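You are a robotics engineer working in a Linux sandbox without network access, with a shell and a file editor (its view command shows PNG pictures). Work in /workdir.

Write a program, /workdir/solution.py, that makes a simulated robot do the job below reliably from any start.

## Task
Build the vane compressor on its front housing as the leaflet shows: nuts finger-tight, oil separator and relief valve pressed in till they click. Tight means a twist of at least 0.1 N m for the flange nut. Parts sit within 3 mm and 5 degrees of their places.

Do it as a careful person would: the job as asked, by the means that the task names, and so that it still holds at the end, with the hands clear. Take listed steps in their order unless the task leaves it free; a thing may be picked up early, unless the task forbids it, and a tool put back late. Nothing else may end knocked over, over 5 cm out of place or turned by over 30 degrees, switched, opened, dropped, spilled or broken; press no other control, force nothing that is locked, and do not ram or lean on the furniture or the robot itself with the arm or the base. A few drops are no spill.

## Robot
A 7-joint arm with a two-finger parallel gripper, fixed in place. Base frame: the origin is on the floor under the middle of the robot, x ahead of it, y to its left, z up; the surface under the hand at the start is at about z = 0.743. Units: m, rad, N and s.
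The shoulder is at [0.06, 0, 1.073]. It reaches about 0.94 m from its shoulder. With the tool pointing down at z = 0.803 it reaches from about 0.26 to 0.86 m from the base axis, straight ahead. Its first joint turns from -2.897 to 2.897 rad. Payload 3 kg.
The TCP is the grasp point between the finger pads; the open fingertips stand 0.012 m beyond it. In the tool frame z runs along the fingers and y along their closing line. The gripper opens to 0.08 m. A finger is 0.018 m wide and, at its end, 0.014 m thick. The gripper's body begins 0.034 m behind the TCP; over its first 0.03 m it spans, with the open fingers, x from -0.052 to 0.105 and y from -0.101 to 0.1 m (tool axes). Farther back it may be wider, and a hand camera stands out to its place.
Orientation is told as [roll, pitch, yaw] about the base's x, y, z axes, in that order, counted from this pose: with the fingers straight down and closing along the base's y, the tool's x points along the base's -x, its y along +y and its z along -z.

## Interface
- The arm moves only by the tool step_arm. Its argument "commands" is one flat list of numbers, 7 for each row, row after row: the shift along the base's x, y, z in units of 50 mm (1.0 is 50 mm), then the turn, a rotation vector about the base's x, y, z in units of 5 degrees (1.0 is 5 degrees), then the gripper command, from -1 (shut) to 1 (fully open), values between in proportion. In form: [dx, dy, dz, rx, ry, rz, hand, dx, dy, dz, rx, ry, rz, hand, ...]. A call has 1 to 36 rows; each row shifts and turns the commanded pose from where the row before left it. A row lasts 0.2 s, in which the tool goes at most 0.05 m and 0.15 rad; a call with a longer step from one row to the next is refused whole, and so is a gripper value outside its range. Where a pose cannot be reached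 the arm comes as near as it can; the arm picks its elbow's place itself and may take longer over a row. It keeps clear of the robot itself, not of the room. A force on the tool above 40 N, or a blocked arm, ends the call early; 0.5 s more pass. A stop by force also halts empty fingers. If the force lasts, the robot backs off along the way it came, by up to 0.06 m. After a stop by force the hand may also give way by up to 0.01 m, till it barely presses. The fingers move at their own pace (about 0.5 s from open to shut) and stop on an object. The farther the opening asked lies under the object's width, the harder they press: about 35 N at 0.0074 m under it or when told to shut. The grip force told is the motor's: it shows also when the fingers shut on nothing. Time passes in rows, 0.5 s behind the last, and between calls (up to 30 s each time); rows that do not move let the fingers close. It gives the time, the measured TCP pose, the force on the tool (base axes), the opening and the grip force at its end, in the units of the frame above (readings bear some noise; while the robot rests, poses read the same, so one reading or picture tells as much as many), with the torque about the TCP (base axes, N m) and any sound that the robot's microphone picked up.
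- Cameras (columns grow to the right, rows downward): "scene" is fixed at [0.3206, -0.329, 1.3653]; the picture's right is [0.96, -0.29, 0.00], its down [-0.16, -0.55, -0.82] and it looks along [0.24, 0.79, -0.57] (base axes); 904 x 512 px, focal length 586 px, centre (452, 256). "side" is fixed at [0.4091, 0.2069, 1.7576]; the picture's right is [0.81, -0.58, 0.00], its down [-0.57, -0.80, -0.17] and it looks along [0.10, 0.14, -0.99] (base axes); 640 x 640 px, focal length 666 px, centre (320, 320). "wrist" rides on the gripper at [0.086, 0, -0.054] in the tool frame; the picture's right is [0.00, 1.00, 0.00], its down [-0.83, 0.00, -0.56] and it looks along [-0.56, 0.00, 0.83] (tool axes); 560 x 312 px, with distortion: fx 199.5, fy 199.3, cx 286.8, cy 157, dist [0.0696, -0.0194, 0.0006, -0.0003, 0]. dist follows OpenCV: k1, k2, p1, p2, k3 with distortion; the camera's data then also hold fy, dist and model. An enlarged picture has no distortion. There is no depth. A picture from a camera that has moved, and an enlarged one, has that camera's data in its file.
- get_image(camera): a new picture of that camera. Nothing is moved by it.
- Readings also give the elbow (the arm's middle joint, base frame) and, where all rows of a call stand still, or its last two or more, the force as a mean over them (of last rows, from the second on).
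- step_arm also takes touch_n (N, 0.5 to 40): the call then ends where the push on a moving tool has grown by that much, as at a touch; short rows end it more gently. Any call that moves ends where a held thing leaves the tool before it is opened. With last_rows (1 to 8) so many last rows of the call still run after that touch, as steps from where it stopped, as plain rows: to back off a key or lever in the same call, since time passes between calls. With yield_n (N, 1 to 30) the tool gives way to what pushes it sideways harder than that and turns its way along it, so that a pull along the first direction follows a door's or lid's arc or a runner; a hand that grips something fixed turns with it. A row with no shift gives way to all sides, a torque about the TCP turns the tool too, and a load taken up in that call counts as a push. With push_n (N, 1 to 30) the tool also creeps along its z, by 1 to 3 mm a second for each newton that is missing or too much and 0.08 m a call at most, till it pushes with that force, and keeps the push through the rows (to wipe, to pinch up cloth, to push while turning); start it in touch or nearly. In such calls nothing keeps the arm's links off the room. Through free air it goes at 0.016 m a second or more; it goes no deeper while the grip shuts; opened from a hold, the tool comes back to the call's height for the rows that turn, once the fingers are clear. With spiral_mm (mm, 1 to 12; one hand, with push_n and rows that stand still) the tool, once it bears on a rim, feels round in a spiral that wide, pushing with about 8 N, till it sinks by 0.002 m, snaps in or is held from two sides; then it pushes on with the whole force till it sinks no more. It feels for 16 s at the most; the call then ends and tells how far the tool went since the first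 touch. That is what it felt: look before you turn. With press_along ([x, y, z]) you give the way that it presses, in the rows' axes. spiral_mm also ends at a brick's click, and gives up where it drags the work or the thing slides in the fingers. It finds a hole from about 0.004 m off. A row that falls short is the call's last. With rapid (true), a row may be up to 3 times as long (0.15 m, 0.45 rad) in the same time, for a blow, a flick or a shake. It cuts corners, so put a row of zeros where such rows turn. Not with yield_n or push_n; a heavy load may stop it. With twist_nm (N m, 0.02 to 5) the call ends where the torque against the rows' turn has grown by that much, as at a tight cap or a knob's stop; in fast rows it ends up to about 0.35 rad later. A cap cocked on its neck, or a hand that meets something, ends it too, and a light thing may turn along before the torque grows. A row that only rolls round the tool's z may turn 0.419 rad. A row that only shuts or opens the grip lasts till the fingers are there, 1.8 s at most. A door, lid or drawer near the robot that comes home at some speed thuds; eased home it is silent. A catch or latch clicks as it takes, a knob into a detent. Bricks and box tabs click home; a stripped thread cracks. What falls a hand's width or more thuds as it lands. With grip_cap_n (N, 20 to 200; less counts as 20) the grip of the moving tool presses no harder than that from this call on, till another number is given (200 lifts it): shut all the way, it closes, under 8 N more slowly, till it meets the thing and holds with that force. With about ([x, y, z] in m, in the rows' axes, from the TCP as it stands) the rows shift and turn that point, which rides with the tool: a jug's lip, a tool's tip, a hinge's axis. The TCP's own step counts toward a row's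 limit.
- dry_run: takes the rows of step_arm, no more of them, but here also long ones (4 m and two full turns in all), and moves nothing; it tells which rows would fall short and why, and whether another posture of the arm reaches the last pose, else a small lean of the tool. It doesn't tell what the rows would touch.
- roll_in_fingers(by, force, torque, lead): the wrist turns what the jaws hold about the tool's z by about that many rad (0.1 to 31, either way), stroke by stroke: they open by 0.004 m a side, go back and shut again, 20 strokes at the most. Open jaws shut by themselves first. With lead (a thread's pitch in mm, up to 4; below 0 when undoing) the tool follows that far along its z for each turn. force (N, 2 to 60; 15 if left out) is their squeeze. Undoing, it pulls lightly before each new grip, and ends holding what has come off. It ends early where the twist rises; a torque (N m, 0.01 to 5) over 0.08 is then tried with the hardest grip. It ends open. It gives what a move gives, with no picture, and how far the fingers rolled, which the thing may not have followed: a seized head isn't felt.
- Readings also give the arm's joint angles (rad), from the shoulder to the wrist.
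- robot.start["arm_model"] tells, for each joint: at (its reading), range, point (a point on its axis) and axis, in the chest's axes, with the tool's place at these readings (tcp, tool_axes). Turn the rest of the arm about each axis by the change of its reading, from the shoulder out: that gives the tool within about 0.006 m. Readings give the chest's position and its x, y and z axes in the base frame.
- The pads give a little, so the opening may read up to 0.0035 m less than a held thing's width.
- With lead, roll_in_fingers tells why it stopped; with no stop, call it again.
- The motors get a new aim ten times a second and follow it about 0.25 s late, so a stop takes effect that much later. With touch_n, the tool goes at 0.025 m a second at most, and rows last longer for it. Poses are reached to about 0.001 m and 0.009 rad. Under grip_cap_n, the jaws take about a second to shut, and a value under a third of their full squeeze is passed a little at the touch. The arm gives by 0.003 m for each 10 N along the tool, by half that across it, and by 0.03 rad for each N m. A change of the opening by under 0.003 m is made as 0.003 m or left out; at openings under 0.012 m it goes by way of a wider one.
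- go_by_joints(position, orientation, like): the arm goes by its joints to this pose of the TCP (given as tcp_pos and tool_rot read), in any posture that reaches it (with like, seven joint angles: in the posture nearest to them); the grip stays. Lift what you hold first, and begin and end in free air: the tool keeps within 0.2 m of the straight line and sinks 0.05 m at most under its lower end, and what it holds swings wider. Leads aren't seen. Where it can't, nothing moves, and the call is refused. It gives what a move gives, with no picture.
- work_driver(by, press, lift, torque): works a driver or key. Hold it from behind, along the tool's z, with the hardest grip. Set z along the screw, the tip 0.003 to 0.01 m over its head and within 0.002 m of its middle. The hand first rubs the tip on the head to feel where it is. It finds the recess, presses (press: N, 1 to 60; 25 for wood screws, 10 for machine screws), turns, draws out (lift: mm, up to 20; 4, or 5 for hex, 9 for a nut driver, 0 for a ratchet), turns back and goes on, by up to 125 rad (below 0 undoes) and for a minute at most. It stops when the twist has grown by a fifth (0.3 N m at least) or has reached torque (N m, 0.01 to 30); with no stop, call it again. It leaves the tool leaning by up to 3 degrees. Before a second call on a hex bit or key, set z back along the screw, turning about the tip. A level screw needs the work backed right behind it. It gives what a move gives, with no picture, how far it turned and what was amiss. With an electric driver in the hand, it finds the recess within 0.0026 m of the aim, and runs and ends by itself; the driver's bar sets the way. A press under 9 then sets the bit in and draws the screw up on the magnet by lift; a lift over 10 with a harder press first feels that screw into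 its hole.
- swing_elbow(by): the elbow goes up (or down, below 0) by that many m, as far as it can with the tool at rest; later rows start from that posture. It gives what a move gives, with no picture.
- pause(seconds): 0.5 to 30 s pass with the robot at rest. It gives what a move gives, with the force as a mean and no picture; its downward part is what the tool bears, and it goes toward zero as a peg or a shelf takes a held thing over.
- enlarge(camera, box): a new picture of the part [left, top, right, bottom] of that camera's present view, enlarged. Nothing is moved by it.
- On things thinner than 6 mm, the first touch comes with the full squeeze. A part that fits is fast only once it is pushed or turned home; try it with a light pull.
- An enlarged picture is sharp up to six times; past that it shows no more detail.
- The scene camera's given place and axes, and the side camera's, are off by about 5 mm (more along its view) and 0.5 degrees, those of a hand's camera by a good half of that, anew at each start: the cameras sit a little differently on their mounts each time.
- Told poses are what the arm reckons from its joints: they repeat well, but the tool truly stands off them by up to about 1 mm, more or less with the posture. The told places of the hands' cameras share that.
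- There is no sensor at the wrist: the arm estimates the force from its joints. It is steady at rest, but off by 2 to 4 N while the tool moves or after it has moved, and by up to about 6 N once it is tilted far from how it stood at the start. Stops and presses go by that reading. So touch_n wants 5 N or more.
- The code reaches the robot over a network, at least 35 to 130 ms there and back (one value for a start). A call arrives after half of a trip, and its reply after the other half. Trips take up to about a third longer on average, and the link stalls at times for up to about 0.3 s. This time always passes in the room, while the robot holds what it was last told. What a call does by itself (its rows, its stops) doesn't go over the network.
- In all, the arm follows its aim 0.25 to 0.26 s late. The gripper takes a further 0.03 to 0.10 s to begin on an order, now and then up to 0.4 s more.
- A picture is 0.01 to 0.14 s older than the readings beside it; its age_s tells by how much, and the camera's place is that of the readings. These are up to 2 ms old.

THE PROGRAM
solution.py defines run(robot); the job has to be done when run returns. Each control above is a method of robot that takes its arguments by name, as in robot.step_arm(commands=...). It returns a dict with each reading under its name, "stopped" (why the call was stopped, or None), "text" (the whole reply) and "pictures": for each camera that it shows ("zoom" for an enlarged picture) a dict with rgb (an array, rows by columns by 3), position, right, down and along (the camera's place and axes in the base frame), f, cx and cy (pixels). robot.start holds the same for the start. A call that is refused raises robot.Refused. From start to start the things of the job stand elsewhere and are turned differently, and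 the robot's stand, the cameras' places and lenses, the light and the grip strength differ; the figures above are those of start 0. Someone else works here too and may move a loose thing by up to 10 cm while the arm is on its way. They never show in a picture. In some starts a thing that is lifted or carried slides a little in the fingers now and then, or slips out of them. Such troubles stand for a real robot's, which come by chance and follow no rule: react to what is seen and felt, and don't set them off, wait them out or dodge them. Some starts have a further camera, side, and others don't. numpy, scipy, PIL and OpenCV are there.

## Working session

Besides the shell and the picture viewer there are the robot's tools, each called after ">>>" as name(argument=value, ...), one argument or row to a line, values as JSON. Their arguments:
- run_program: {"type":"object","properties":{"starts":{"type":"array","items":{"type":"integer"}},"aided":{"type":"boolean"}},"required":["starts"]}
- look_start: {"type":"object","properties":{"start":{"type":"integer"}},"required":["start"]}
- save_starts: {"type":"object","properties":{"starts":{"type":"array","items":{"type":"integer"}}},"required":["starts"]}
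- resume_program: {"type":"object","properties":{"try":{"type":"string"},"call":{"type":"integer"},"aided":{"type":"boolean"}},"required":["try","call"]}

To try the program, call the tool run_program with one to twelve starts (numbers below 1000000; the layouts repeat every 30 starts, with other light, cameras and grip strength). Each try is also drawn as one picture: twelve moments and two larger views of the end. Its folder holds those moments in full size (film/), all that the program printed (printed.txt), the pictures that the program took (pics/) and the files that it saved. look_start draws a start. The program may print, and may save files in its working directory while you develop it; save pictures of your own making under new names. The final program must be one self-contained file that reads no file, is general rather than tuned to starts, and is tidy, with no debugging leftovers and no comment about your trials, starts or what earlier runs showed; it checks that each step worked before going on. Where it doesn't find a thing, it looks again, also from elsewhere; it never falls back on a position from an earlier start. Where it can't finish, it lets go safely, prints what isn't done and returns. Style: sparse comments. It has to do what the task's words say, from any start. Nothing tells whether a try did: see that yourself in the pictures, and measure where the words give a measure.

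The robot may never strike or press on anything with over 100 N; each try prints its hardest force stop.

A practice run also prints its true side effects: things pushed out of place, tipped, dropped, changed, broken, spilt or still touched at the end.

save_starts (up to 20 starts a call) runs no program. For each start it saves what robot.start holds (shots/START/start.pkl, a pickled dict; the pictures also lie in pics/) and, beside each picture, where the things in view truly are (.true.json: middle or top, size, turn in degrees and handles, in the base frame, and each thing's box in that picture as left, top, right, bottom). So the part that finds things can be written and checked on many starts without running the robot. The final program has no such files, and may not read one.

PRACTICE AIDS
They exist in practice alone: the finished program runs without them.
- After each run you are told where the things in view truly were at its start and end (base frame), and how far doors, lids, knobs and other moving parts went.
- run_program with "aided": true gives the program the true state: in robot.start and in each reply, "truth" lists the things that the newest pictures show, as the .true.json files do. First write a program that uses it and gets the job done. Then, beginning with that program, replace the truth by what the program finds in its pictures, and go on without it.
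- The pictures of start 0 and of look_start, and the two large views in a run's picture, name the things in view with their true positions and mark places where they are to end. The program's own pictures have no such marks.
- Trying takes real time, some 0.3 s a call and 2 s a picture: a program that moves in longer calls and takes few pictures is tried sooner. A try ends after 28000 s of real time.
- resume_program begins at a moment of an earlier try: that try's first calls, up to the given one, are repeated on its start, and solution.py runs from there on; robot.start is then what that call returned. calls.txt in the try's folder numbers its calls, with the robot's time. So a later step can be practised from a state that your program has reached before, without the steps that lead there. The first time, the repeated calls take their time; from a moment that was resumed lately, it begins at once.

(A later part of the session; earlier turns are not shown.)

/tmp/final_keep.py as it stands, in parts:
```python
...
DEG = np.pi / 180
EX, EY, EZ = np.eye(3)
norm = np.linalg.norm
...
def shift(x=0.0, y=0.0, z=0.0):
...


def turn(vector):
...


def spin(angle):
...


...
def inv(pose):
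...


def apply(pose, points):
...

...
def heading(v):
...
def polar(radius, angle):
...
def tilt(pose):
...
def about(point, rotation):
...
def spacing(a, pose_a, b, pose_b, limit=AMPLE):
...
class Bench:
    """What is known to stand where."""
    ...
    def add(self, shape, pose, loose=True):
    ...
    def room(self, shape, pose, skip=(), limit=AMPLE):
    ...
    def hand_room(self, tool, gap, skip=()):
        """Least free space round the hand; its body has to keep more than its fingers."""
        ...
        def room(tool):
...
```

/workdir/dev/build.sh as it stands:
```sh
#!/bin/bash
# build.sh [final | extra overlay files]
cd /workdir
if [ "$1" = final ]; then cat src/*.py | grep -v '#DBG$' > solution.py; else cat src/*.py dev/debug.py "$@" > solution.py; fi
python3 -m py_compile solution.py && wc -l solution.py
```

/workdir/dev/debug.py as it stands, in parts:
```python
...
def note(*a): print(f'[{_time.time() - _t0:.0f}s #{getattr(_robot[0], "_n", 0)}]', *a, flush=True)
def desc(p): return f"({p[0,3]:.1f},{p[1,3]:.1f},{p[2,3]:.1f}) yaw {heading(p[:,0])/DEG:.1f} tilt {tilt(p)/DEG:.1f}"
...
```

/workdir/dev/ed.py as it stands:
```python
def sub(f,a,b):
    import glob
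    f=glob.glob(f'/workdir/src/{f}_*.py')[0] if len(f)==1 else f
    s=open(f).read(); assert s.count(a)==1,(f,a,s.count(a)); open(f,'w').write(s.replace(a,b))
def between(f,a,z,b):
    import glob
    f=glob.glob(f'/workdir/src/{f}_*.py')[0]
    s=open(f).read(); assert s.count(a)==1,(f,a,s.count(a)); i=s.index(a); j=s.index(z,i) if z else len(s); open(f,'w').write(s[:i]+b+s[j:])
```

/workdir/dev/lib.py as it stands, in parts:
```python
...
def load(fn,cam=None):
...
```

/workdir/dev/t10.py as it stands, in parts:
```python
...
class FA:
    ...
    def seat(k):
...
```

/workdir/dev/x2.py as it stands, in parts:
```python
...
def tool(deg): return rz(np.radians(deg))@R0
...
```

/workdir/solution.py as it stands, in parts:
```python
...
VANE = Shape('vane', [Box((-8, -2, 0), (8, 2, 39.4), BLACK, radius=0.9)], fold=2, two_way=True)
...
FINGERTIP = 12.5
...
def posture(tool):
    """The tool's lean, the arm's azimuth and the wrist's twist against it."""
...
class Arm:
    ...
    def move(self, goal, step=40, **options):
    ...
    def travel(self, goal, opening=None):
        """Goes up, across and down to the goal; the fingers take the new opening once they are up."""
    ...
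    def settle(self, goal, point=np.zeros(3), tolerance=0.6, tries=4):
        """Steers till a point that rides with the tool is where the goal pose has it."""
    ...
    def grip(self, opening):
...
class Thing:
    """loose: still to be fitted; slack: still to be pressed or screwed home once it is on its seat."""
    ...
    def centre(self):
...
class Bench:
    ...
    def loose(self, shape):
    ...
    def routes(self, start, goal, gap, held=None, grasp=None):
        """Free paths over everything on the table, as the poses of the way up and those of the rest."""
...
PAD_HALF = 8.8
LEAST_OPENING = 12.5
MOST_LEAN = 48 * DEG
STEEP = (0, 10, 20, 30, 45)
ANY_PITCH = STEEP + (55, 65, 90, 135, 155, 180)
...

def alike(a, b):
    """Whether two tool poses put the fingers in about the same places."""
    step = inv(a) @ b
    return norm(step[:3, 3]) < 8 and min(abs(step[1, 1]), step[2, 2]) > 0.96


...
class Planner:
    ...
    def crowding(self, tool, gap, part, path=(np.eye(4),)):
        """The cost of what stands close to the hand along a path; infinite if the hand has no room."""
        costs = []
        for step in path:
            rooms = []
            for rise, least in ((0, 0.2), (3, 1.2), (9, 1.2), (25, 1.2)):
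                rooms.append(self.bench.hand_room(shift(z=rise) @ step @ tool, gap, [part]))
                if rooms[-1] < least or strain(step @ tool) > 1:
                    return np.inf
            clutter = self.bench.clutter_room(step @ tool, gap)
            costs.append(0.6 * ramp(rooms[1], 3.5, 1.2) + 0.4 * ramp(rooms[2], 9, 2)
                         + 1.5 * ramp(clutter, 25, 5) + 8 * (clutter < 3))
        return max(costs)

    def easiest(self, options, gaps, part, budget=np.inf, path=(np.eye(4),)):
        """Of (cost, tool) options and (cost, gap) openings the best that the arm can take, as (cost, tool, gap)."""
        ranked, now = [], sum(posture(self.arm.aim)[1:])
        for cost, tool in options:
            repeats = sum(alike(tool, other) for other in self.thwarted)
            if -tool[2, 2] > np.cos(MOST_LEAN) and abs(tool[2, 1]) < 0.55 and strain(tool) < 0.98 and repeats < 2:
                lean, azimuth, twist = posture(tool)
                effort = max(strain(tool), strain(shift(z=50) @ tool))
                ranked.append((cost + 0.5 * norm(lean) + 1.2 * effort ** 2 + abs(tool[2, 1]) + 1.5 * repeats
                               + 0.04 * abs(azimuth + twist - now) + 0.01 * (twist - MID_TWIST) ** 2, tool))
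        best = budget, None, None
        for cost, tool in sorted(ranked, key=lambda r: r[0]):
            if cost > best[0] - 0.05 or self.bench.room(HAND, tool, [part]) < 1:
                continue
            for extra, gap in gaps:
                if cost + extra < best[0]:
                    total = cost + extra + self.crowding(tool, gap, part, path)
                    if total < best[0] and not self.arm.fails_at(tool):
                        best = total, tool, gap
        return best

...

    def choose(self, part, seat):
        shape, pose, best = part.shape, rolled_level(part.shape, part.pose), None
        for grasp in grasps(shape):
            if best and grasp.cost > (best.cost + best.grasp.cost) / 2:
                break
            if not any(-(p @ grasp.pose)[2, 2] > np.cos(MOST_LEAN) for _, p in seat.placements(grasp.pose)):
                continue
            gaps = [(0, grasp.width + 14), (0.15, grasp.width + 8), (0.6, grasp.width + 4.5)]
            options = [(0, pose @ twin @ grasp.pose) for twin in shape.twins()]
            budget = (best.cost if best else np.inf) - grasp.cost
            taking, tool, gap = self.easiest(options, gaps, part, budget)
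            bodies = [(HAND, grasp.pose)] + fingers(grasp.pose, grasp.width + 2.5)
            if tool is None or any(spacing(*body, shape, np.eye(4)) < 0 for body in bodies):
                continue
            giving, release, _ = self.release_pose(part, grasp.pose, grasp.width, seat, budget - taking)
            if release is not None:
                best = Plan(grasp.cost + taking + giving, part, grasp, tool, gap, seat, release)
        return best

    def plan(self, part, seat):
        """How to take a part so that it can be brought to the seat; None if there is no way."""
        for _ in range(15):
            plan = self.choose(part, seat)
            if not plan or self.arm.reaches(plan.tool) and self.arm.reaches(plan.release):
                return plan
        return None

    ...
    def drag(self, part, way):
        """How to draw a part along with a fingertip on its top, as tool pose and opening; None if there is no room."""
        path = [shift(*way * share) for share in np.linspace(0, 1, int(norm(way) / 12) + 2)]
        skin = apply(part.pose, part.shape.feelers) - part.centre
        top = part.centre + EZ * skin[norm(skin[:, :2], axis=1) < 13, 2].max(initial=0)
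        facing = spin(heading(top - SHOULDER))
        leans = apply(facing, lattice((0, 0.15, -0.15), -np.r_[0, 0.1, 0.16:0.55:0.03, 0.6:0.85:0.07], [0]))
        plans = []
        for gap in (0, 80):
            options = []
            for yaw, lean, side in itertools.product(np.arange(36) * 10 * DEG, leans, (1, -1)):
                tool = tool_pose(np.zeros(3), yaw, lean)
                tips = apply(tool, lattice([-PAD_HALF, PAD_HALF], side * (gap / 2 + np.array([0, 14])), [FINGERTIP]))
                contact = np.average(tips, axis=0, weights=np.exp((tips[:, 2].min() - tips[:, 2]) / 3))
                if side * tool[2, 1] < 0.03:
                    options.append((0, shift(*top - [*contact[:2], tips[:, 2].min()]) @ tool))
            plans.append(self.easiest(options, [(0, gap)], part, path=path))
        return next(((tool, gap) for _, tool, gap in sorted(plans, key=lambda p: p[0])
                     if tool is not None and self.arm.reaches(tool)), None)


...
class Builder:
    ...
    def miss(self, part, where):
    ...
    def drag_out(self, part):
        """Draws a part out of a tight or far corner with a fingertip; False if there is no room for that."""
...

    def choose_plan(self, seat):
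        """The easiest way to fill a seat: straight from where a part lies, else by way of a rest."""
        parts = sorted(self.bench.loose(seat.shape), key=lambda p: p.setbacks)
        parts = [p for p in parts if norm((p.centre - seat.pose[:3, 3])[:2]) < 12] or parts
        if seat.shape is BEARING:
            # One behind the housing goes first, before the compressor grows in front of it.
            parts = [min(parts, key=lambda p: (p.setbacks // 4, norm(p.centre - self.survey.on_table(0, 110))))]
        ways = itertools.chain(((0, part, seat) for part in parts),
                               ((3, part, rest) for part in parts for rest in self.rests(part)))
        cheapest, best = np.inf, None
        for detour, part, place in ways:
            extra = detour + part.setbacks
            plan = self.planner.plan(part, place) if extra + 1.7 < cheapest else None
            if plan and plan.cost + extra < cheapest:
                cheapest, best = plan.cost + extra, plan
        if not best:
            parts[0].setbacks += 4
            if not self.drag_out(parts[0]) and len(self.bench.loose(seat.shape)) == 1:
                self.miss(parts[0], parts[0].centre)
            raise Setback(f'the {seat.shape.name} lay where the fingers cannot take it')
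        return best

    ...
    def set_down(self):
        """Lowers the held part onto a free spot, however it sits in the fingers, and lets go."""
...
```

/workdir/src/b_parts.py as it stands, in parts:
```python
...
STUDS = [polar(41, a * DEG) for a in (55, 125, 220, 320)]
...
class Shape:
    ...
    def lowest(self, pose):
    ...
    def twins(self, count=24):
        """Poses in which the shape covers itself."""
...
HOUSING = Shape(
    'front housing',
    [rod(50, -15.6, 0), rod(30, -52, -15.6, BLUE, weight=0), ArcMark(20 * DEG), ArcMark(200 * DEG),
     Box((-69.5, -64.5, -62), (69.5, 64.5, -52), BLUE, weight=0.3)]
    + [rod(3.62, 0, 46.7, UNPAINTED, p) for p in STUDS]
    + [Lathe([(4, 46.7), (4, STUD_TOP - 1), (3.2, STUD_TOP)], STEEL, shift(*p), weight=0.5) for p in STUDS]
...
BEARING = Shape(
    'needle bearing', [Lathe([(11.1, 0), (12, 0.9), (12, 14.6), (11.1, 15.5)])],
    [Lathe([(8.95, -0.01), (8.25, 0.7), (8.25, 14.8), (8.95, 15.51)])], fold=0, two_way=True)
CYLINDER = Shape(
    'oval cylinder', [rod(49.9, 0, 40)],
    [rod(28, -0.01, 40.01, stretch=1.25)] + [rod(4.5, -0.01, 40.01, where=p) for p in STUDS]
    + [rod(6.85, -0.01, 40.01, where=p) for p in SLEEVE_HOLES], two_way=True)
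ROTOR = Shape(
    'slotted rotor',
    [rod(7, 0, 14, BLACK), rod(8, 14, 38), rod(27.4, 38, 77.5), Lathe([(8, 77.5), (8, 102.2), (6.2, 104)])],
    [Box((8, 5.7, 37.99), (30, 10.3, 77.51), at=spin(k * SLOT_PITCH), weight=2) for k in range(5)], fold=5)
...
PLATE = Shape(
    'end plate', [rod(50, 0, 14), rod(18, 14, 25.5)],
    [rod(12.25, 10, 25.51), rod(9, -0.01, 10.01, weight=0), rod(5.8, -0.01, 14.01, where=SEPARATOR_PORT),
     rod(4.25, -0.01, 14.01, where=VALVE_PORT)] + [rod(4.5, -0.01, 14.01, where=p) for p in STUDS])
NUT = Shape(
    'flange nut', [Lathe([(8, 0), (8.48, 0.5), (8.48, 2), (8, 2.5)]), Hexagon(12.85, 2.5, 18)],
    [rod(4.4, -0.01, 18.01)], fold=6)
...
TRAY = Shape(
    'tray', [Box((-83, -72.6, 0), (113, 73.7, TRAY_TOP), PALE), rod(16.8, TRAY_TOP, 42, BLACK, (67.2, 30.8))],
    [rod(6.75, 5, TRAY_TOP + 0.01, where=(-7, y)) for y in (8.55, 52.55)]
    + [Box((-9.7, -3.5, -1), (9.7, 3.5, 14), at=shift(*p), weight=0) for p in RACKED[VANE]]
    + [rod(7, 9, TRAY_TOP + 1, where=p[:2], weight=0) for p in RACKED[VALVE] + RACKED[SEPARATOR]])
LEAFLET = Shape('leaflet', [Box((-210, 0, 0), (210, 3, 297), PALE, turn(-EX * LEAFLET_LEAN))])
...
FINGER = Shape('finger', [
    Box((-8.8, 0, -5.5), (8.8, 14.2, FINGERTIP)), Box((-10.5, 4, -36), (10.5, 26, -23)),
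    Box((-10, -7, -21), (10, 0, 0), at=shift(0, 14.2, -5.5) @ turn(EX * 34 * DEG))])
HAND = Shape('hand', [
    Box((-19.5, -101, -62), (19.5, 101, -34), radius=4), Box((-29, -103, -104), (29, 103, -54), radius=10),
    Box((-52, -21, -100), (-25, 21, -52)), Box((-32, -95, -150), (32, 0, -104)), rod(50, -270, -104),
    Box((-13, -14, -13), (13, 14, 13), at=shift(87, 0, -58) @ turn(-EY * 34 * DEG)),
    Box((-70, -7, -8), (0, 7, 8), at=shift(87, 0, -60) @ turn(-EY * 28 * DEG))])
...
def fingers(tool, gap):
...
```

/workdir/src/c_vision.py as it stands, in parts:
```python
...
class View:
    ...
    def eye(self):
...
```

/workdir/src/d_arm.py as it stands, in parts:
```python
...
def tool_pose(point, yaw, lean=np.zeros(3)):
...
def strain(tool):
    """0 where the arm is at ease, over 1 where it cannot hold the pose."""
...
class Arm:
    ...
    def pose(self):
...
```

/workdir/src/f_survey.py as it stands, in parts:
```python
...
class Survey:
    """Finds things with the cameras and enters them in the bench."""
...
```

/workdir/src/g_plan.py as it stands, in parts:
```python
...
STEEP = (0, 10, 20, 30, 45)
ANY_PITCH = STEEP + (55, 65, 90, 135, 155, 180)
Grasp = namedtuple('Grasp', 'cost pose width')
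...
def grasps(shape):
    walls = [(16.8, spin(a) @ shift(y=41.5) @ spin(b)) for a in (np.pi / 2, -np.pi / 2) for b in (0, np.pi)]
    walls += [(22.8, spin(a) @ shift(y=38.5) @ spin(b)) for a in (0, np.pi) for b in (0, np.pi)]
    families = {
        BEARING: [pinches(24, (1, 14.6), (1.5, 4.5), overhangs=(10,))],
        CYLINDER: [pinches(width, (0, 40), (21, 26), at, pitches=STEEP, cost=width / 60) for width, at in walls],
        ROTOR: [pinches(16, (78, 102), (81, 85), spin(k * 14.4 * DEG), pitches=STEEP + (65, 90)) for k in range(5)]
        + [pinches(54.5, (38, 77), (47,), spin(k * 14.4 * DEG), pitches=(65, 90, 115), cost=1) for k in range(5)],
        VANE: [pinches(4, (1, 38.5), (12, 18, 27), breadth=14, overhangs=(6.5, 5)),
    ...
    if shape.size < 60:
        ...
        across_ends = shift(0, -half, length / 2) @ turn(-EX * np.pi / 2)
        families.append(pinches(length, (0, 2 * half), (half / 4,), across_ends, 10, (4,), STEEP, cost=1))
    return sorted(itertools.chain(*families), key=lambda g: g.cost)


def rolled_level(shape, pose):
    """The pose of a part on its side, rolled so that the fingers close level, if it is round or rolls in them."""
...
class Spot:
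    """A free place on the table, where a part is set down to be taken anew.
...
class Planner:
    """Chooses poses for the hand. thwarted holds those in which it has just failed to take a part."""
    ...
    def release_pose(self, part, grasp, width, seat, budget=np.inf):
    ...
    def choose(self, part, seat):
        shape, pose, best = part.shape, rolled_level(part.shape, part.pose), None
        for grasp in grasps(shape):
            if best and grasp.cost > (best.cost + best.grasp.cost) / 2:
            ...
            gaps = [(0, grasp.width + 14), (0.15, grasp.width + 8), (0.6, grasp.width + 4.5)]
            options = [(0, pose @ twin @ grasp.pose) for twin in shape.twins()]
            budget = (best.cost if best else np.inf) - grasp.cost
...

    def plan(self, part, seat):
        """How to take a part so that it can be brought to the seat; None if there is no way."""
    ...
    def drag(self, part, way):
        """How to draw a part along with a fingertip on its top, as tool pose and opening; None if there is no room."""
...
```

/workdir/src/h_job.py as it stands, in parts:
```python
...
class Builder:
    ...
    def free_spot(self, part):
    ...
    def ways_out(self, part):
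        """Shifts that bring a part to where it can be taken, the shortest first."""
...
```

```bash
cd /workdir; grep -n -A7 -E "^(HOUSING|HAND|FINGER|LEAFLET|FOREARM) =|^def fingers" src/b_parts.py | cut -c1-150 | head -60; cd dev; cat > t50.py <<'E'
from lib import *
import time
class FakeArm:
    def reaches(self,t): return True
    def fails_at(self,t): return False
def state(xy=(634,76),yaw=-83,T=743.7,nuts=3):
    H=shift(*xy,T+62)@spin(yaw*DEG); pl=H@shift(z=40)
    b=Bench(); b.table=T; a=FakeArm(); a.aim=tool_pose(np.array([*xy,T+200]),heading(xy)); s=Survey(a,b)
    s.housing=b.add(HOUSING,H,False); b.add(CYLINDER,H,False); b.add(PLATE,pl,False); b.add(BEARING,pl@shift(z=10),False); b.add(ROTOR,H@shift(z=-38),False)
    for k in (0,2,1,3)[:nuts]: b.add(NUT,pl@shift(*STUDS[k][:2],14),False)
    s.leaflet=b.add(LEAFLET,H@shift(0,200,-62),False); s.tray=b.add(TRAY,H@shift(230,-30,-62)@spin(np.pi/2),False)
    B=Builder.__new__(Builder); B.bench,B.arm,B.survey,B.planner=b,a,s,Planner(a,b); B.detours=0
    return B,H
if __name__=='__main__':
    B,H=state(); b=B.bench
    part=b.add(NUT,shift(663,115,b.table+10)@spin(-65*DEG))
    print('local',apply(inv(H),part.centre))
    # any collision-free pinch at all?
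    res=[]
    for g in grasps(NUT):
        for tw in NUT.twins():
          for extra in (0,15,30,-15):
            t=part.pose@tw@spin(extra*DEG)@g.pose
            if -t[2,2]>0.05:
                r=b.hand_room(t,g.width+5,[part])
                if r>0: res.append((round(np.degrees(np.arccos(-t[2,2]))),round(heading(-t[:3,2])/DEG),round(strain(t),2),round(r,1),round(b.hand_room(shift(z=25)@t,g.width+5,[part]),1),extra))
    for r in sorted(set(res))[:40]: print(*r)
    t0=time.time(); print([w.round() for w in itertools.islice(B.ways_out(part),12)],time.time()-t0)
E
PYTHONPATH=.:$PYTHONPATH timeout 500 python3 t50.py
```

```text
208:HOUSING = Shape(
209-    'front housing',
210-    [rod(50, -15.6, 0), rod(30, -52, -15.6, BLUE, weight=0), ArcMark(20 * DEG), ArcMark(200 * DEG),
211-     Box((-69.5, -64.5, -62), (69.5, 64.5, -52), BLUE, weight=0.3)]
212-    + [rod(3.62, 0, 46.7, UNPAINTED, p) for p in STUDS]
213-    + [Lathe([(4, 46.7), (4, STUD_TOP - 1), (3.2, STUD_TOP)], STEEL, shift(*p), weight=0.5) for p in STUDS]
214-    + [rod(7, -52, -46, STEEL, p, weight=0) for p in lattice([-59, 59], [-54, 54])],
215-    [rod(12.15, -15.5, 0.01)])
--
252:LEAFLET = Shape('leaflet', [Box((-210, 0, 0), (210, 3, 297), PALE, turn(-EX * LEAFLET_LEAN))])
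253-
254-FINGERTIP = 12.5
255:FINGER = Shape('finger', [
256-    Box((-8.8, 0, -5.5), (8.8, 14.2, FINGERTIP)), Box((-10.5, 4, -36), (10.5, 26, -23)),
257-    Box((-10, -7, -21), (10, 0, 0), at=shift(0, 14.2, -5.5) @ turn(EX * 34 * DEG))])
258:HAND = Shape('hand', [
259-    Box((-19.5, -101, -62), (19.5, 101, -34), radius=4), Box((-29, -103, -104), (29, 103, -54), radius=10),
260-    Box((-52, -21, -100), (-25, 21, -52)), Box((-32, -95, -150), (32, 0, -104)), rod(50, -270, -104),
261-    Box((-13, -14, -13), (13, 14, 13), at=shift(87, 0, -58) @ turn(-EY * 34 * DEG)),
262-    Box((-70, -7, -8), (0, 7, 8), at=shift(87, 0, -60) @ turn(-EY * 28 * DEG))])
263:FOREARM = Shape('forearm', [Box((-52, -85, -52), (300, 85, 52), radius=48)])
264-
265-
266:def fingers(tool, gap):
267-    return [(FINGER, tool @ spin(side) @ shift(y=gap / 2)) for side in (0, np.pi)]
local [-35.18  33.54 -43.  ]
65 55 1.26 1.8 -7.2 0
65 55 1.38 3.4 -5.3 0
65 70 0.28 3.4 -7.5 15
65 70 0.38 3.4 -7.1 15
65 85 0 3.4 -7.5 30
65 100 0 0.0 -7.7 -15
[array([-6., 24.,  0.]), array([-12.,  22.,   0.]), array([ 0., 25.,  0.]), array([-39.,  22.,   0.]), array([-68.,  18.,   0.]), array([ 35., -61.,   0.])] 5.558016300201416
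```

```bash
cd /workdir/dev; nproc; cat > t51.py <<'E'
from t50 import *
from multiprocessing import Pool
def case(c):
    name,r,a,lying=c; shape=globals()[name]
    B,H=state(); b=B.bench
    p=apply(H,polar(r,a*DEG)); loc=polar(r,a*DEG)
    z=b.table+(10 if abs(loc[0])<69 and abs(loc[1])<64 else 0)
    s=spin(heading(p-H[:3,3])+lying*DEG)@turn(EY*np.pi/2) if lying is not None else np.eye(4)
    pose=shift(*(p-apply(s,shape.middle))[:2],z-shape.lowest(s))@s
    if b.room(shape,shift(z=1.5)@pose)<0.3: return '.'
    part=b.add(shape,pose)
    rest=Spot(shape,B.free_spot(part),100*DEG)
    if B.planner.plan(part,rest): return 'G'
    for way in itertools.islice(B.ways_out(part),6):
        for stroke in (way,way/2,way/4):
            if norm(stroke)>10 and B.planner.drag(part,stroke): return 'd'
    return 'X'
if __name__=='__main__':
    R=(42,52,60,68,80); A=range(0,360,45)
    with Pool(4) as P:
        for name,lying in (('NUT',None),('NUT',90)):
            res=P.map(case,[(name,r,a+10,lying) for r in R for a in A],1)
            print(name,lying); 
            for i,r in enumerate(R): print(r,' '.join(res[i*8:i*8+8]),flush=True)
E
OMP_NUM_THREADS=1 OPENBLAS_NUM_THREADS=1 PYTHONPATH=.:$PYTHONPATH timeout 1500 python3 t51.py
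```

```text
2
Still running in the background as job /tmp/bash_jobs.1000/191744b03d75 (pid 21735).
```

```bash
cat /tmp/bash_jobs.1000/191744b03d75/stdout; cd /workdir; cp -r src dev/src_040; sed -n '/def search_near/,/def search_everywhere/p' src/f_survey.py
```

```text
2
NUT None
42 X X X X X X X X
52 X X X X X X X X
60 G X X X G X X X
68 G X . . G G . .
80 d . G . G . G .
NUT 90
42 X X X X X X X X
52 X X X X X X X X
60 X X X X X X X X
68 X X . . X X . .
80 d . X . d . d .
    def search_near(self, shape, point):
        point, views = np.array([*point[:2], self.bench.table]), []

        def rounds():
            for view in itertools.islice(self.watch(point, 120, self.bench.things, 270), 3):
                show(view, [], self.bench.others(), 'search')  #DBG
                views.append(view)
                yield self.suspects(shape, view, point, 220)

        part = self.search(shape, rounds())
        if part or shape.paint == STEEL:
            return part
        spots = point + lattice(*[np.arange(-120, 121, 3)] * 2, np.arange(2, 135, 3))
        found = detect_askew(shape, views, spots, self.bench.others())
        return self.search(shape, [[(score, pose) for score, pose in found if self.is_plausible(shape, pose, views)]])

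    def review(self, point):
        """Enters parts that have come to stand near a point unnoticed."""
        for view in itertools.islice(self.watch(point, 80, self.bench.things, 220), 2):
            for shape in filter(self.bench.loose, SCATTERED):
                stances = upright(shape, self.bench.table)
                for score, pose in detect(shape, view, stances, point, 110, screens=self.bench.others()):
                    if score > 0.55 and self.is_free(shape, pose) and self.is_plausible(shape, pose, [view]):
                        note('ODD review', shape.name, round(score, 2), desc(inv(self.housing.pose) @ pose))  #DBG
                        self.bench.add(shape, pose)

    def search_everywhere(self, shape):
```

```bash
cd /workdir/dev; cat > /tmp/e1.py <<'E'
from ed import *
sub('g',"MOST_LEAN = 48 * DEG\n","MOST_LEAN, SIDE_LEAN = 48 * DEG, 76 * DEG\n")
sub('g','''def alike(a, b):''','''def from_side(tool):
    return -tool[2, 2] < np.cos(MOST_LEAN)


def retreat(tool, rise):
    """The shift by which the hand leaves a place: straight up, or twice as far back along fingers from the side."""
    return shift(*-2 * rise * tool[:3, 2]) if from_side(tool) else shift(z=rise)


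def alike(a, b):''')
sub('g',"hand_room(shift(z=rise) @ step @ tool, gap, [part])","hand_room(retreat(tool, rise) @ step @ tool, gap, [part])")
sub('g',"budget=np.inf, path=(np.eye(4),)):","budget=np.inf, path=(np.eye(4),), most_lean=MOST_LEAN):")
sub('g',"if -tool[2, 2] > np.cos(MOST_LEAN) and abs(tool[2, 1])","if -tool[2, 2] > np.cos(most_lean) and abs(tool[2, 1])")
sub('g',"def choose(self, part, seat):","def choose(self, part, seat, most_lean):")
sub('g',"taking, tool, gap = self.easiest(options, gaps, part, budget)","taking, tool, gap = self.easiest(options, gaps, part, budget, most_lean=most_lean)")
sub('g',"def plan(self, part, seat):","def plan(self, part, seat, most_lean=MOST_LEAN):")
sub('g',"self.choose(part, seat)","self.choose(part, seat, most_lean)")
E
PYTHONPATH=. python3 /tmp/e1.py; head -12 lib.py; cat > t52.py <<'E'
from t50 import *
import sys
from multiprocessing import Pool
def setup(c):
    name,r,a,lying=c; shape=globals()[name]
    B,H=state(); b=B.bench
    p=apply(H,polar(r,a*DEG)); loc=polar(r,a*DEG)
    z=b.table+(10 if abs(loc[0])<69 and abs(loc[1])<64 else 0)
    s=spin(heading(p-H[:3,3])+lying*DEG)@turn(EY*np.pi/2) if lying is not None else np.eye(4)
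    if shape is VANE: s=s@spin(np.pi/2)
    pose=shift(*(p-apply(s,shape.middle))[:2],z-shape.lowest(s))@s
    if b.room(shape,shift(z=1.5)@pose)<0.3: return B,None
    return B,b.add(shape,pose)
def case(c):
    B,part=setup(c)
    if not part: return ' .'
    rest=Spot(part.shape,B.free_spot(part),100*DEG)
    p=B.planner.plan(part,rest,SIDE_LEAN)
    if not p: return ' X'
    ok=next(B.bench.routes(B.arm.aim,retreat(p.tool,25)@p.tool,p.opening),None)
    return '%2d'%(np.arccos(-p.tool[2,2])/DEG+.5)+('' if ok else '!')
if __name__=='__main__':
    R=(42,52,60); A=range(0,360,45)
    with Pool(2) as P:
        for name,lying in eval(sys.argv[1]):
            res=P.map(case,[(name,r,a+10,lying) for r in R for a in A],1)
            print(name,lying); 
            for i,r in enumerate(R): print(r,':',' '.join(res[i*8:i*8+8]),flush=True)
E
./build.sh >/dev/null; time OMP_NUM_THREADS=1 OPENBLAS_NUM_THREADS=1 PYTHONPATH=.:$PYTHONPATH timeout 560 python3 t52.py "(('NUT',None),('NUT',90),('NUT',20),('SLEEVE',70))"; cp final_040.py ../solution.py
```

```text
import os
os.environ['OMP_NUM_THREADS']=os.environ['OPENBLAS_NUM_THREADS']='1'
import glob, json, sys, time, pickle
sys.path.insert(0,'/workdir/dev')
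for _f in sorted(glob.glob('/workdir/src/*.py')): exec(compile(open(_f).read(),_f,'exec'))
from mont import mont
np.set_printoptions(suppress=True,linewidth=200,precision=2)
def load(fn,cam=None):
    d=json.load(open(fn[:-4]+'.json')); d['rgb']=cv2.imread(fn)[...,::-1].copy(); v=View(d,cam or Camera(d)); v.fn=fn; return v
def draw(v,items,k=1,screens=(),text=''):
    im=cv2.resize(np.clip(v.rgb[...,::-1],0,255).astype(np.uint8),None,fx=k,fy=k,interpolation=cv2.INTER_CUBIC)
    for i,(shape,pose) in enumerate(items):
NUT None
42 : 55  X  X 65 65  X  X  X
52 : 55 65  X 65 55 65  X  X
60 : 55 65 55 55 55 65  X 55
NUT 90
42 :  X  X  X  X  X  X  X  X
52 :  X  X  X  X  X  X  X  X
60 :  X  X  X  X  X  X  X  X
NUT 20
42 : 60  X  X 60  X  X  X  X
52 : 60  X  X 60 60  X  X  X
60 :  X  X  X  X 60  X 35  X
SLEEVE 70
42 : 60  X  X  X 60  X  X  X
52 : 55 60  X 60 60 65 60  X
60 : 50 60 60 60 60 60 60  X
real	1m4.268s
user	2m4.518s
sys	0m0.136s
```

```bash
cd /workdir/dev; cat > /tmp/e2.py <<'E'
from ed import *
sub('g',"across_ends, 10, (4,), STEEP, cost=1))","across_ends, 10, (4,), SLANTED, cost=1))")
sub('g',"ANY_PITCH = STEEP + (55, 65, 90, 135, 155, 180)","SLANTED = STEEP + (55, 65)\nANY_PITCH = SLANTED + (90, 135, 155, 180)")
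sub('g',"""        shape, pose, best = part.shape, rolled_level(part.shape, part.pose), None
""","""        shape, best = part.shape, None
        # From the side there is little choice of direction, so the closing fingers may swivel the part.
        swivels = (0, 0.2, -0.2, 0.4, -0.4) if most_lean > MOST_LEAN else (0,)
        poses = [(2 * abs(a), about(part.centre, EZ * a) @ rolled_level(shape, part.pose)) for a in swivels]
""")
sub('g',"options = [(0, pose @ twin @ grasp.pose) for twin in shape.twins()]","options = [(cost, pose @ twin @ grasp.pose) for cost, pose in poses for twin in shape.twins()]")
E
PYTHONPATH=. python3 /tmp/e2.py; time PYTHONPATH=.:$PYTHONPATH timeout 570 python3 t52.py "(('NUT',None),('NUT',90),('NUT',20),('NUT',50),('VANE',60),('VALVE',80),('BEARING',None))"
```

```text
NUT None
42 : 55 65  X 65 65  X  X  X
52 : 55 65  X 65 55 65 55 55
60 : 55 65 55 55 55 65 55 55
NUT 90
42 :  X  X  X  X  X  X  X  X
52 :  X  X  X  X  X  X  X  X
60 :  X  X 60 60  X  X  X 60
NUT 20
42 : 60  X  X 60 60  X  X 60
52 : 60  X  X 60 60 60  X 60
60 : 60 35 35 60 60 60 35  X
NUT 50
42 :  .  .  .  .  .  .  .  .
52 : 60  X 60 60 60  X  X 60
60 : 60  X 60 60 60  X 35 60
VANE 60
42 :  .  .  .  .  .  .  .  .
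52 :  X  X  X  X  X  X  X  X
60 :  X  X  X  X  X  X  X  X
VALVE 80
42 :  X  X  X  X  X  X  X  X
52 :  X  X  X  X  X  X  X  X
60 :  X  X  X  X  X  X  X  X
BEARING None
42 :  .  .  .  .  .  .  .  .
52 : 55 65  X 65 55 65 55 65
60 : 55 65 55 55 55 65 55 55
real	2m48.257s
user	5m27.623s
sys	0m0.142s
```

```bash
cd /workdir/dev; cat > t53.py <<'E'
from t52 import *
for c in [('NUT',52,145,90),('VALVE',52,145,80),('VANE',55,145,60),('VANE',55,180,10),('VANE',55,180,90)]:
    B,part=setup(c); b=B.bench; shape=part.shape
    rest=Spot(shape,B.free_spot(part),100*DEG); out=[]
    for g in grasps(shape):
        opts=[(0,about(part.centre,EZ*a)@rolled_level(shape,part.pose)@tw@g.pose) for a in (0,.2,-.2,.4,-.4) for tw in shape.twins()]
        _,t,gap=B.planner.easiest(opts,[(0,g.width+4.5)],part,most_lean=SIDE_LEAN)
        if t is not None:
            bodies=[(HAND,g.pose)]+fingers(g.pose,g.width+2.5)
            out.append((g.width,round(np.arccos(-t[2,2])/DEG),all(spacing(*x,shape,np.eye(4))>=0 for x in bodies),B.planner.release_pose(part,g.pose,g.width,rest)[1] is not None))
    print(c,'tilt',round(tilt(part.pose)/DEG),sorted(set(out)))
    # free-form check
    best=[]
    H=B.survey.housing.pose; inw=heading(H[:3,3]-part.centre)
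    for lean in (50,55,60,65,70,75):
        t=tool_pose(np.zeros(3),inw+np.pi,-polar(lean*DEG,inw+np.pi/2))
        t=shift(*(part.centre-apply(t,7*EZ))[:2],shape.lowest(part.pose)+0.8-FINGER.lowest(t))@t
        best.append((lean,round(b.hand_room(t,shape.size+6,[part]),1),round(b.room(HAND,t,[part]),1),round(strain(t),2)))
    print('   ',[tuple(map(float,x)) for x in best])
E
PYTHONPATH=.:$PYTHONPATH timeout 500 python3 t53.py; grep -n -A8 "def twins" ../src/b_parts.py; grep -n -E "^(NUT|VALVE|VANE|SEPARATOR|SLEEVE) =|^FALLEN" -A3 ../src/*.py | cut -c1-170 | head -40
```

```text
('NUT', 52, 145, 90) tilt 90 []
    [(50.0, -2.6, -4.0, 0.0), (55.0, -1.2, -1.8, 0.19), (60.0, 0.8, 2.4, 0.55), (65.0, -0.7, -1.1, 0.89), (70.0, -5.2, -7.7, 1.23), (75.0, -9.5, -14.2, 1.55)]
('VALVE', 52, 145, 80) tilt 90 [(14, 60, True, False)]
    [(50.0, -2.6, -4.0, 0.0), (55.0, -1.2, -1.8, 0.19), (60.0, 0.8, 2.4, 0.55), (65.0, -0.7, -1.1, 0.89), (70.0, -5.2, -7.7, 1.23), (75.0, -9.5, -14.2, 1.55)]
('VANE', 55, 145, 60) tilt 90 []
    [(50.0, -2.3, -3.5, 0.0), (55.0, -0.7, -1.0, 0.25), (60.0, 0.8, 4.5, 0.6), (65.0, -0.7, -1.1, 0.95), (70.0, -5.2, -7.7, 1.29), (75.0, -9.5, -14.2, 1.61)]
('VANE', 55, 180, 10) tilt 90 [(16, 60, True, False)]
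    [(50.0, -0.2, -0.3, 0.0), (55.0, 0.8, 2.7, 0.0), (60.0, 0.8, 5.6, 0.0), (65.0, -0.7, -1.1, 0.0), (70.0, -5.2, -7.7, 0.0), (75.0, -9.5, -14.2, 0.0)]
('VANE', 55, 180, 90) tilt 90 [(16, 60, True, False)]
    [(50.0, -0.2, -0.3, 0.0), (55.0, 0.8, 2.7, 0.0), (60.0, 0.8, 5.6, 0.0), (65.0, -0.7, -1.1, 0.0), (70.0, -5.2, -7.7, 0.0), (75.0, -9.5, -14.2, 0.0)]
184:    def twins(self, count=24):
185-        """Poses in which the shape covers itself."""
186-        n = self.fold or count
187-        poses = [spin(2 * np.pi * k / n) for k in range(n)]
188-        if self.two_way:
189-            poses += [p @ shift(z=self.high[2]) @ turn(EY * np.pi) for p in poses]
190-        return poses
191-
192-
../src/b_parts.py:227:VANE = Shape('vane', [Box((-8, -2, 0), (8, 2, 39.4), BLACK, radius=0.9)], fold=2, two_way=True)
../src/b_parts.py:228:SLEEVE = Shape(
../src/b_parts.py-229-    'valve sleeve', [Lathe([(5.5, 0), (6.5, 1), (6.5, 38.4), (5.5, 39.4)], BRASS)],
../src/b_parts.py-230-    [rod(4.75, -0.01, 39.41, UNPAINTED)], fold=0, two_way=True)
../src/b_parts.py-231-PLATE = Shape(
--
../src/b_parts.py:235:NUT = Shape(
../src/b_parts.py-236-    'flange nut', [Lathe([(8, 0), (8.48, 0.5), (8.48, 2), (8, 2.5)]), Hexagon(12.85, 2.5, 18)],
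../src/b_parts.py-237-    [rod(4.4, -0.01, 18.01)], fold=6)
../src/b_parts.py:238:VALVE = Shape(
../src/b_parts.py-239-    'relief valve',
../src/b_parts.py-240-    [Lathe([(3.2, 0), (3.9, 0.7), (3.9, 8)], UNPAINTED), Hexagon(13.8, 8, 18, UNPAINTED, spin(30 * DEG), weight=0.5),
../src/b_parts.py-241-     Lathe([(6.9, 18), (6.9, 36.4), (5.5, 38)], RED)], fold=6)
../src/b_parts.py:242:SEPARATOR = Shape(
../src/b_parts.py-243-    'oil separator',
../src/b_parts.py-244-    [rod(5.5, 0, 8, UNPAINTED), rod(11, 8, 16, BLACK), rod(11, 16, 23, UNPAINTED),
../src/b_parts.py-245-     Lathe([(11, 23), (11, 41.5), (8.5, 44)], BLACK)], fold=0)
--
../src/f_survey.py:14:FALLEN = {
../src/f_survey.py-15-    BEARING: [(ON_SIDE, 2)],
../src/f_survey.py-16-    SLEEVE: [(ON_SIDE, 2)],
../src/f_survey.py-17-    VANE: [(turn(EX * 90 * DEG), 2), (ON_SIDE, 2)],
```

```bash
cd /workdir/dev; cmp ../solution.py final_040.py && echo final040-in-place; cp src_040/*.py ../src/; cat > /tmp/e3.py <<'E'
from ed import *
sub('g',"MOST_LEAN = 48 * DEG\n","MOST_LEAN = 48 * DEG\nSIDE_LEANS = np.arange(50, 69, 2) * DEG\n")
sub('g','''def alike(a, b):''','''def withdrawn(tool, rise):
    """The tool on its way out: straight up, or twice as far back along the fingers if they lean far over."""
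    return shift(z=rise) @ tool if -tool[2, 2] > np.cos(MOST_LEAN + DEG) else tool @ shift(z=-2 * rise)


def alike(a, b):''')
sub('g',"hand_room(shift(z=rise) @ step @ tool, gap, [part])","hand_room(withdrawn(step @ tool, rise), gap, [part])")
sub('g',"budget=np.inf, path=(np.eye(4),)):","budget=np.inf, path=(np.eye(4),), most_lean=MOST_LEAN):")
sub('g',"if -tool[2, 2] > np.cos(MOST_LEAN) and abs(tool[2, 1])","if -tool[2, 2] > np.cos(most_lean) and abs(tool[2, 1])")
sub('g','''        return next(((tool, gap) for _, tool, gap in sorted(plans, key=lambda p: p[0])
                     if tool is not None and self.arm.reaches(tool)), None)
''','''        return self.first_in_reach(plans)

    def side_pinch(self, part):
        """How to pinch a part with the hand leaning far over, as tool pose and opening; None if there is no room."""
        skin, plans = apply(part.pose, part.shape.feelers), []
        floor, height = skin[:, 2].min(), np.ptp(skin[:, 2])
        for way in np.arange(36) * 10 * DEG:
            options = []
            for lean, rise in itertools.product(SIDE_LEANS, (0.8, height / 5)):
                tool = tool_pose(np.zeros(3), way + np.pi, polar(lean, way - np.pi / 2))
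                corner = np.append(part.centre[:2], floor + rise) + polar(2, way)
                askew = abs(np.sin(2 * (heading(part.pose[:3, 2]) - way))) * np.sin(tilt(part.pose))
                options.append((askew, shift(*corner - apply(tool, [-PAD_HALF, 0, FINGERTIP])) @ tool))
            width = np.ptp(skin @ polar(1, way + np.pi / 2))
            gaps = [(cost, width + spare) for cost, spare in ((0, 12), (0.3, 6)) if width + spare < 80]
            plans.append(self.easiest(options, gaps, part, most_lean=np.pi / 2))
        return self.first_in_reach(plans)

    def first_in_reach(self, plans):
        return next(((tool, gap) for _, tool, gap in sorted(plans, key=lambda p: p[0])
                     if tool is not None and self.arm.reaches(tool)), None)
''')
sub('h','''    def choose_plan(self, seat):''','''    def fish_out(self, part):
        """Brings a part from under the housing's rim into the open; False if there is no room for that."""
        arm, plan = self.arm, self.planner.side_pinch(part)
        if not plan:
            return False
        tool, gap = plan
        note('ODD fish', desc(inv(self.survey.housing.pose) @ part.pose), posture(tool), strain(tool), gap)  #DBG
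        self.planner.thwarted.append(tool)
        arm.travel(withdrawn(tool, 25), gap)
        with suppress(Blocked):
            arm.settle(withdrawn(tool, 25))
            if not arm.move(tool, 4, touch_n=9):
                arm.settle(tool, tolerance=0.8, tries=2)
            arm.grip(0)
        note('ODD fished', (arm.pose - tool)[:3, 3], arm.gap, arm.force, arm.reading['joint angles'])  #DBG
        grasp = inv(part.pose) @ arm.pose
        arm.move(withdrawn(tool, 25), 8)
        if arm.gap > 2 and not arm.opening:
            arm.held, arm.grasp, arm.held_gap, self.width = part, grasp, arm.gap, arm.gap
            self.set_down()
        else:
            self.miss(part, part.centre)
        return True

    def choose_plan(self, seat):''')
sub('h','''            parts[0].setbacks += 4
''','''            part = parts[0]
            part.setbacks += 4
''')
sub('h','''            if not self.drag_out(parts[0]) and len(self.bench.loose(seat.shape)) == 1:
                self.miss(parts[0], parts[0].centre)
''','''            if not (self.drag_out(part) or self.fish_out(part)) and len(self.bench.loose(seat.shape)) == 1:
                self.miss(part, part.centre)
''')
E
PYTHONPATH=. python3 /tmp/e3.py && python3 - <<'E'
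s=open('/workdir/dev/t52.py').read()
i=s.index("    rest=Spot"); j=s.index("if __name__")
s=s[:i]+'''    p=B.planner.side_pinch(part)
    if not p: return ' X'
    ok=next(B.bench.routes(B.arm.aim,withdrawn(p[0],25),p[1]),None)
    spot=B.free_spot(part)
    ok2=next(B.bench.routes(withdrawn(p[0],25),tool_pose(spot+130*EZ,heading(spot)),p[1]-10,part,inv(part.pose)@p[0]),None)
    return '%2d'%(np.arccos(-p[0][2,2])/DEG+.5)+('' if ok else '!')+('' if ok2 else '?')
'''+s[j:]
open('/workdir/dev/t52.py','w').write(s)
E
time PYTHONPATH=.:$PYTHONPATH timeout 570 python3 t52.py "(('NUT',None),('NUT',90),('NUT',20),('SLEEVE',70),('VANE',60),('VALVE',80),('SEPARATOR',80),('BEARING',None))"
```

```text
final040-in-place
NUT None
42 : 60  X  X 64 62  X  X  X
52 : 54 64  X 60 58 64  X 60
60 : 50 60 60 56 54 62 62 56
NUT 90
42 : 60  X  X 64 64  X  X  X
52 : 54 64  X 60 58 64  X 58
60 : 50 60 60 56 54 58 62 56
NUT 20
42 : 60  X  X 64 64  X  X  X
52 : 58 64  X 60 62 64  X 58
60 : 54 62 60 56 54 64 64 56
SLEEVE 70
42 : 60  X  X 64 62  X  X  X
52 : 54 62  X 60 62 64  X 62
60 : 50 60 62 56 54 60 60 56
VANE 60
42 :  .  .  .  .  .  .  .  .
52 : 58 62  X 60 62 62  X 60
60 : 56 60 60 56 54 60 60  X
VALVE 80
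42 : 60  X  X 64 62  X  X  X
52 : 54 62  X 60 58 64  X 62
60 : 50 60 60 56 54 60 60 56
SEPARATOR 80
42 : 60  X  X 64 62  X  X  X
52 : 52 64  X 60 58 64  X 62
60 : 50 60 56 56 54 60 62 54
BEARING None
42 :  .  .  .  .  .  .  .  .
52 : 52 64  X 60 58 64  X 60
60 : 50 60 62 56 54 62 62 56
real	1m15.938s
user	2m27.690s
sys	0m0.130s
```

```bash
cd /workdir/dev; grep -n "checkpoint" ../runs/034_start66/printed.txt | tail -5; grep -n -B1 -A12 "ck" debug.py | head -50; python3 - <<'E'
import pickle
for k in (15,16):
    c=pickle.load(open(f'/workdir/runs/034_start66/ck{k}.pkl','rb')); print({a:b for a,b in c.items() if a not in('things','clutter','mount','aim')})
E
grep -n -E "install|DONE|step " ../runs/034_start66/printed.txt | tail -8 | cut -c1-150
```

```text
328:[1000s #472] checkpoint 14 [-0.155, 0.311, 0.161, 2.1, -0.068, 0.744, 0.358]
353:[1137s #516] checkpoint 15 [-0.07, 0.452, 0.042, 1.866, -0.021, 0.831, 0.29]
422:[1329s #599] checkpoint 16 [-0.066, 0.276, -0.038, 2.147, 0.016, 0.721, 0.049]
458:[1455s #630] checkpoint 17 [-0.18, 0.251, 0.136, 2.152, -0.054, 0.744, -1.347]
493:[1546s #659] checkpoint 18 [-0.154, 0.414, 0.094, 1.881, -0.054, 0.85, -1.105]
2-
3:import time as _time, pickle as _pickle, traceback as _tb, os as _os
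4-np.set_printoptions(suppress=True, linewidth=220, precision=2)
5-_t0 = _time.time(); _shown = [0]; _robot = [None]
6-def note(*a): print(f'[{_time.time() - _t0:.0f}s #{getattr(_robot[0], "_n", 0)}]', *a, flush=True)
7-def desc(p): return f"({p[0,3]:.1f},{p[1,3]:.1f},{p[2,3]:.1f}) yaw {heading(p[:,0])/DEG:.1f} tilt {tilt(p)/DEG:.1f}"
8-def show(v, items, screens=(), text=''):
9-    im = np.clip(v.rgb[..., ::-1], 0, 255).astype(np.uint8).copy()
10-    raw = cv2.imencode('.png', np.clip(v.rgb / v.camera.gain + .5, 0, 255).astype(np.uint8))[1]
11-    for i, (shape, pose) in enumerate(items):
12-        e, s = v.features(shape, pose, list(screens) + (items[:i] if text == 'hover' else []))
13-        for u in v.trace(e, pose)[1]: cv2.circle(im, tuple(int(x) for x in np.clip(u * 16, -1e6, 1e6)), 7, [(0,255,0),(255,0,255),(255,255,0),(0,0,255)][i % 4], -1, cv2.LINE_AA, 4)
14-    _shown[0] += 1
15-    label = f'{_shown[0]} {text}'
--
19-    sc = lambda l: [(s.name, p) for s, p in l]
20:    _pickle.dump(dict(raw=raw, told=v.told, f=v.f, centre=v.centre, mount=v.camera.mount, gain=v.camera.gain, own=sc(v.screens), items=sc(items), screens=sc(screens)), open(name + '.pkl', 'wb'))
21-    print('        <', name)
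22:def checkpoint(b):
23-    a = b.arm
24:    _pickle.dump(dict(things=[(t.shape.name, t.pose.tolist(), t.loose, t.setbacks) for t in b.bench.things], table=float(b.bench.table), clutter=b.bench.clutter.round().astype(int).tolist(),
25:                      mount=a.camera.mount.tolist(), gain=a.camera.gain.tolist(), aim=a.aim.tolist(), opening=float(a.opening), done=b.done), open(f'ck{b.done:02d}.pkl', 'wb'))
26:    note('checkpoint', b.done, a.reading['joint angles'])
27-def after_step(b):
28:    checkpoint(b)
29-    if 'truth' not in b.arm.robot.start: return
30-    H = b.survey.housing.pose
31-    for t in b.arm.robot.get_image(camera='wrist')['truth']:
32-        q = apply(inv(H), np.array(t['centre']) * 1e3)
33-        if np.hypot(*q[:2]) < 60 and t['name'] == STEPS[b.done - 1][0].name: note('  TRUTH', t['name'], q.round(1), round(t['yaw'] - heading(H[:3, 0]) / DEG, 1), t['tilt'], np.array(t['foot_top_z']) * 1e3 - H[2, 3])
34-_run = run
35-def run(robot):
36-    _robot[0] = robot
37-    try: _run(robot)
38-    except Exception: print(_tb.format_exc())
39-    import resource; note('END'); note('ODD peak MB', resource.getrusage(0).ru_maxrss // 1024, 'cpu', round(_time.process_time()))
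40-    print('\n' * 2500)
{'table': 740.612261525222, 'gain': [1.1267605633802817, 1.0517241379310345, 0.9620253164556962], 'opening': 20.5, 'done': 15}
{'table': 740.612261525222, 'gain': [1.1267605633802817, 1.0517241379310345, 0.9620253164556962], 'opening': 20.0, 'done': 16}
```

```bash
cd /workdir/dev; cat > plant.py <<'E'

ATTEMPTS = 45
_deliver = Builder.deliver
def _plant(b, target, seat):
    arm, part = b.arm, b.arm.held
    cases = _CASES.get(part.shape.name)
    if target is not seat or not cases:
        return _deliver(b, target, seat)
    r, a = cases.pop(0)
    H = b.survey.housing.pose
    ghost = Thing(NUT, H @ shift(*polar(r, a * DEG)[:2], -52))
    b.bench.things.remove(part)
    tool, gap = b.planner.side_pinch(ghost)
    b.bench.things.append(part)
    pose = tool @ inv(arm.grasp)
    back = (ghost.centre - apply(pose, part.shape.middle)) * [1, 1, 0]
    tool = shift(*back + EZ * max(0, H[2, 3] - 50.5 - part.shape.lowest(pose))) @ tool
    note('ODD PLANT', part.shape.name, r, a)
    arm.travel(withdrawn(tool, 25))
    arm.move(tool, 4, touch_n=9)
    arm.held = None
    arm.grip(b.width + 8)
    arm.move(withdrawn(tool, 25), 8)
    b.miss(part, ghost.centre)
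    return None
Builder.deliver = _plant
E
python3 resume.py 034_start66 15 17; echo "_CASES = {'flange nut': [(48, 140), (50, 15)], 'relief valve': [(56, 200)]}" >> /tmp/ov.py; ./build.sh /tmp/ov.py dev/plant.py
```

```text
[]
2325 solution.py
```

>>> resume_program(
  try="034_start66",
  call=515,
)

```text
start 66: the program ran to its end; ended at 1568 s after 348 calls; force stops 0; side effects: none; picture: runs/047_start66/film.png
truly, at the start (base frame, m): needle bearing middle [0.505, 0.083, 0.749], turned -80.0 degrees; needle bearing middle [0.781, -0.015, 0.749], turned -75.0 degrees; oval cylinder middle [0.511, 0.186, 0.761], turned -13.0 degrees; slotted rotor middle [0.403, -0.055, 0.793], turned 126.0 degrees; vane middle [0.526, -0.154, 0.766], turned -19.0 degrees; vane middle [0.517, -0.178, 0.766], turned -19.0 degrees; vane middle [0.509, -0.203, 0.766], turned -19.0 degrees; vane middle [0.5, -0.227, 0.766], turned -19.0 degrees; vane middle [0.492, -0.252, 0.766], turned -19.0 degrees; valve sleeve middle [0.705, -0.269, 0.761], turned 148.0 degrees; valve sleeve middle [0.617, -0.105, 0.761], turned 134.0 degrees; end plate middle [0.684, 0.106, 0.754], turned -103.0 degrees; flange nut middle [0.494, -0.033, 0.75], turned -86.0 degrees; flange nut middle [0.592, 0.08, 0.75], turned 28.0 degrees; flange nut middle [0.56, 0.005, 0.75], turned -82.0 degrees; flange nut middle [0.564, -0.106, 0.75], turned -134.0 degrees
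truly, at the end (base frame, m): needle bearing middle [0.659, -0.035, 0.861], turned -79.0 degrees; needle bearing middle [0.659, -0.034, 0.795], turned -50.0 degrees; oval cylinder middle [0.658, -0.034, 0.823], turned -103.0 degrees; slotted rotor middle [0.659, -0.034, 0.817], turned 114.0 degrees; vane middle [0.677, -0.035, 0.823], turned -29.0 degrees; vane middle [0.663, -0.052, 0.823], turned -101.0 degrees; vane middle [0.643, -0.044, 0.823], turned -172.0 degrees; vane middle [0.644, -0.023, 0.823], turned 115.0 degrees; valve sleeve middle [0.697, -0.043, 0.823], turned 149.0 degrees; valve sleeve middle [0.62, -0.025, 0.823], turned 162.0 degrees; end plate middle [0.658, -0.035, 0.856], turned -103.0 degrees; flange nut middle [0.696, -0.019, 0.866], turned -54.0 degrees; flange nut middle [0.64, 0.002, 0.866], turned 65.0 degrees; flange nut middle [0.685, -0.065, 0.866], turned -54.0 degrees; flange nut middle [0.625, -0.059, 0.866], turned 125.0 degrees; oil separator middle [0.6, -0.282, 0.773], turned -109.0 degrees
```

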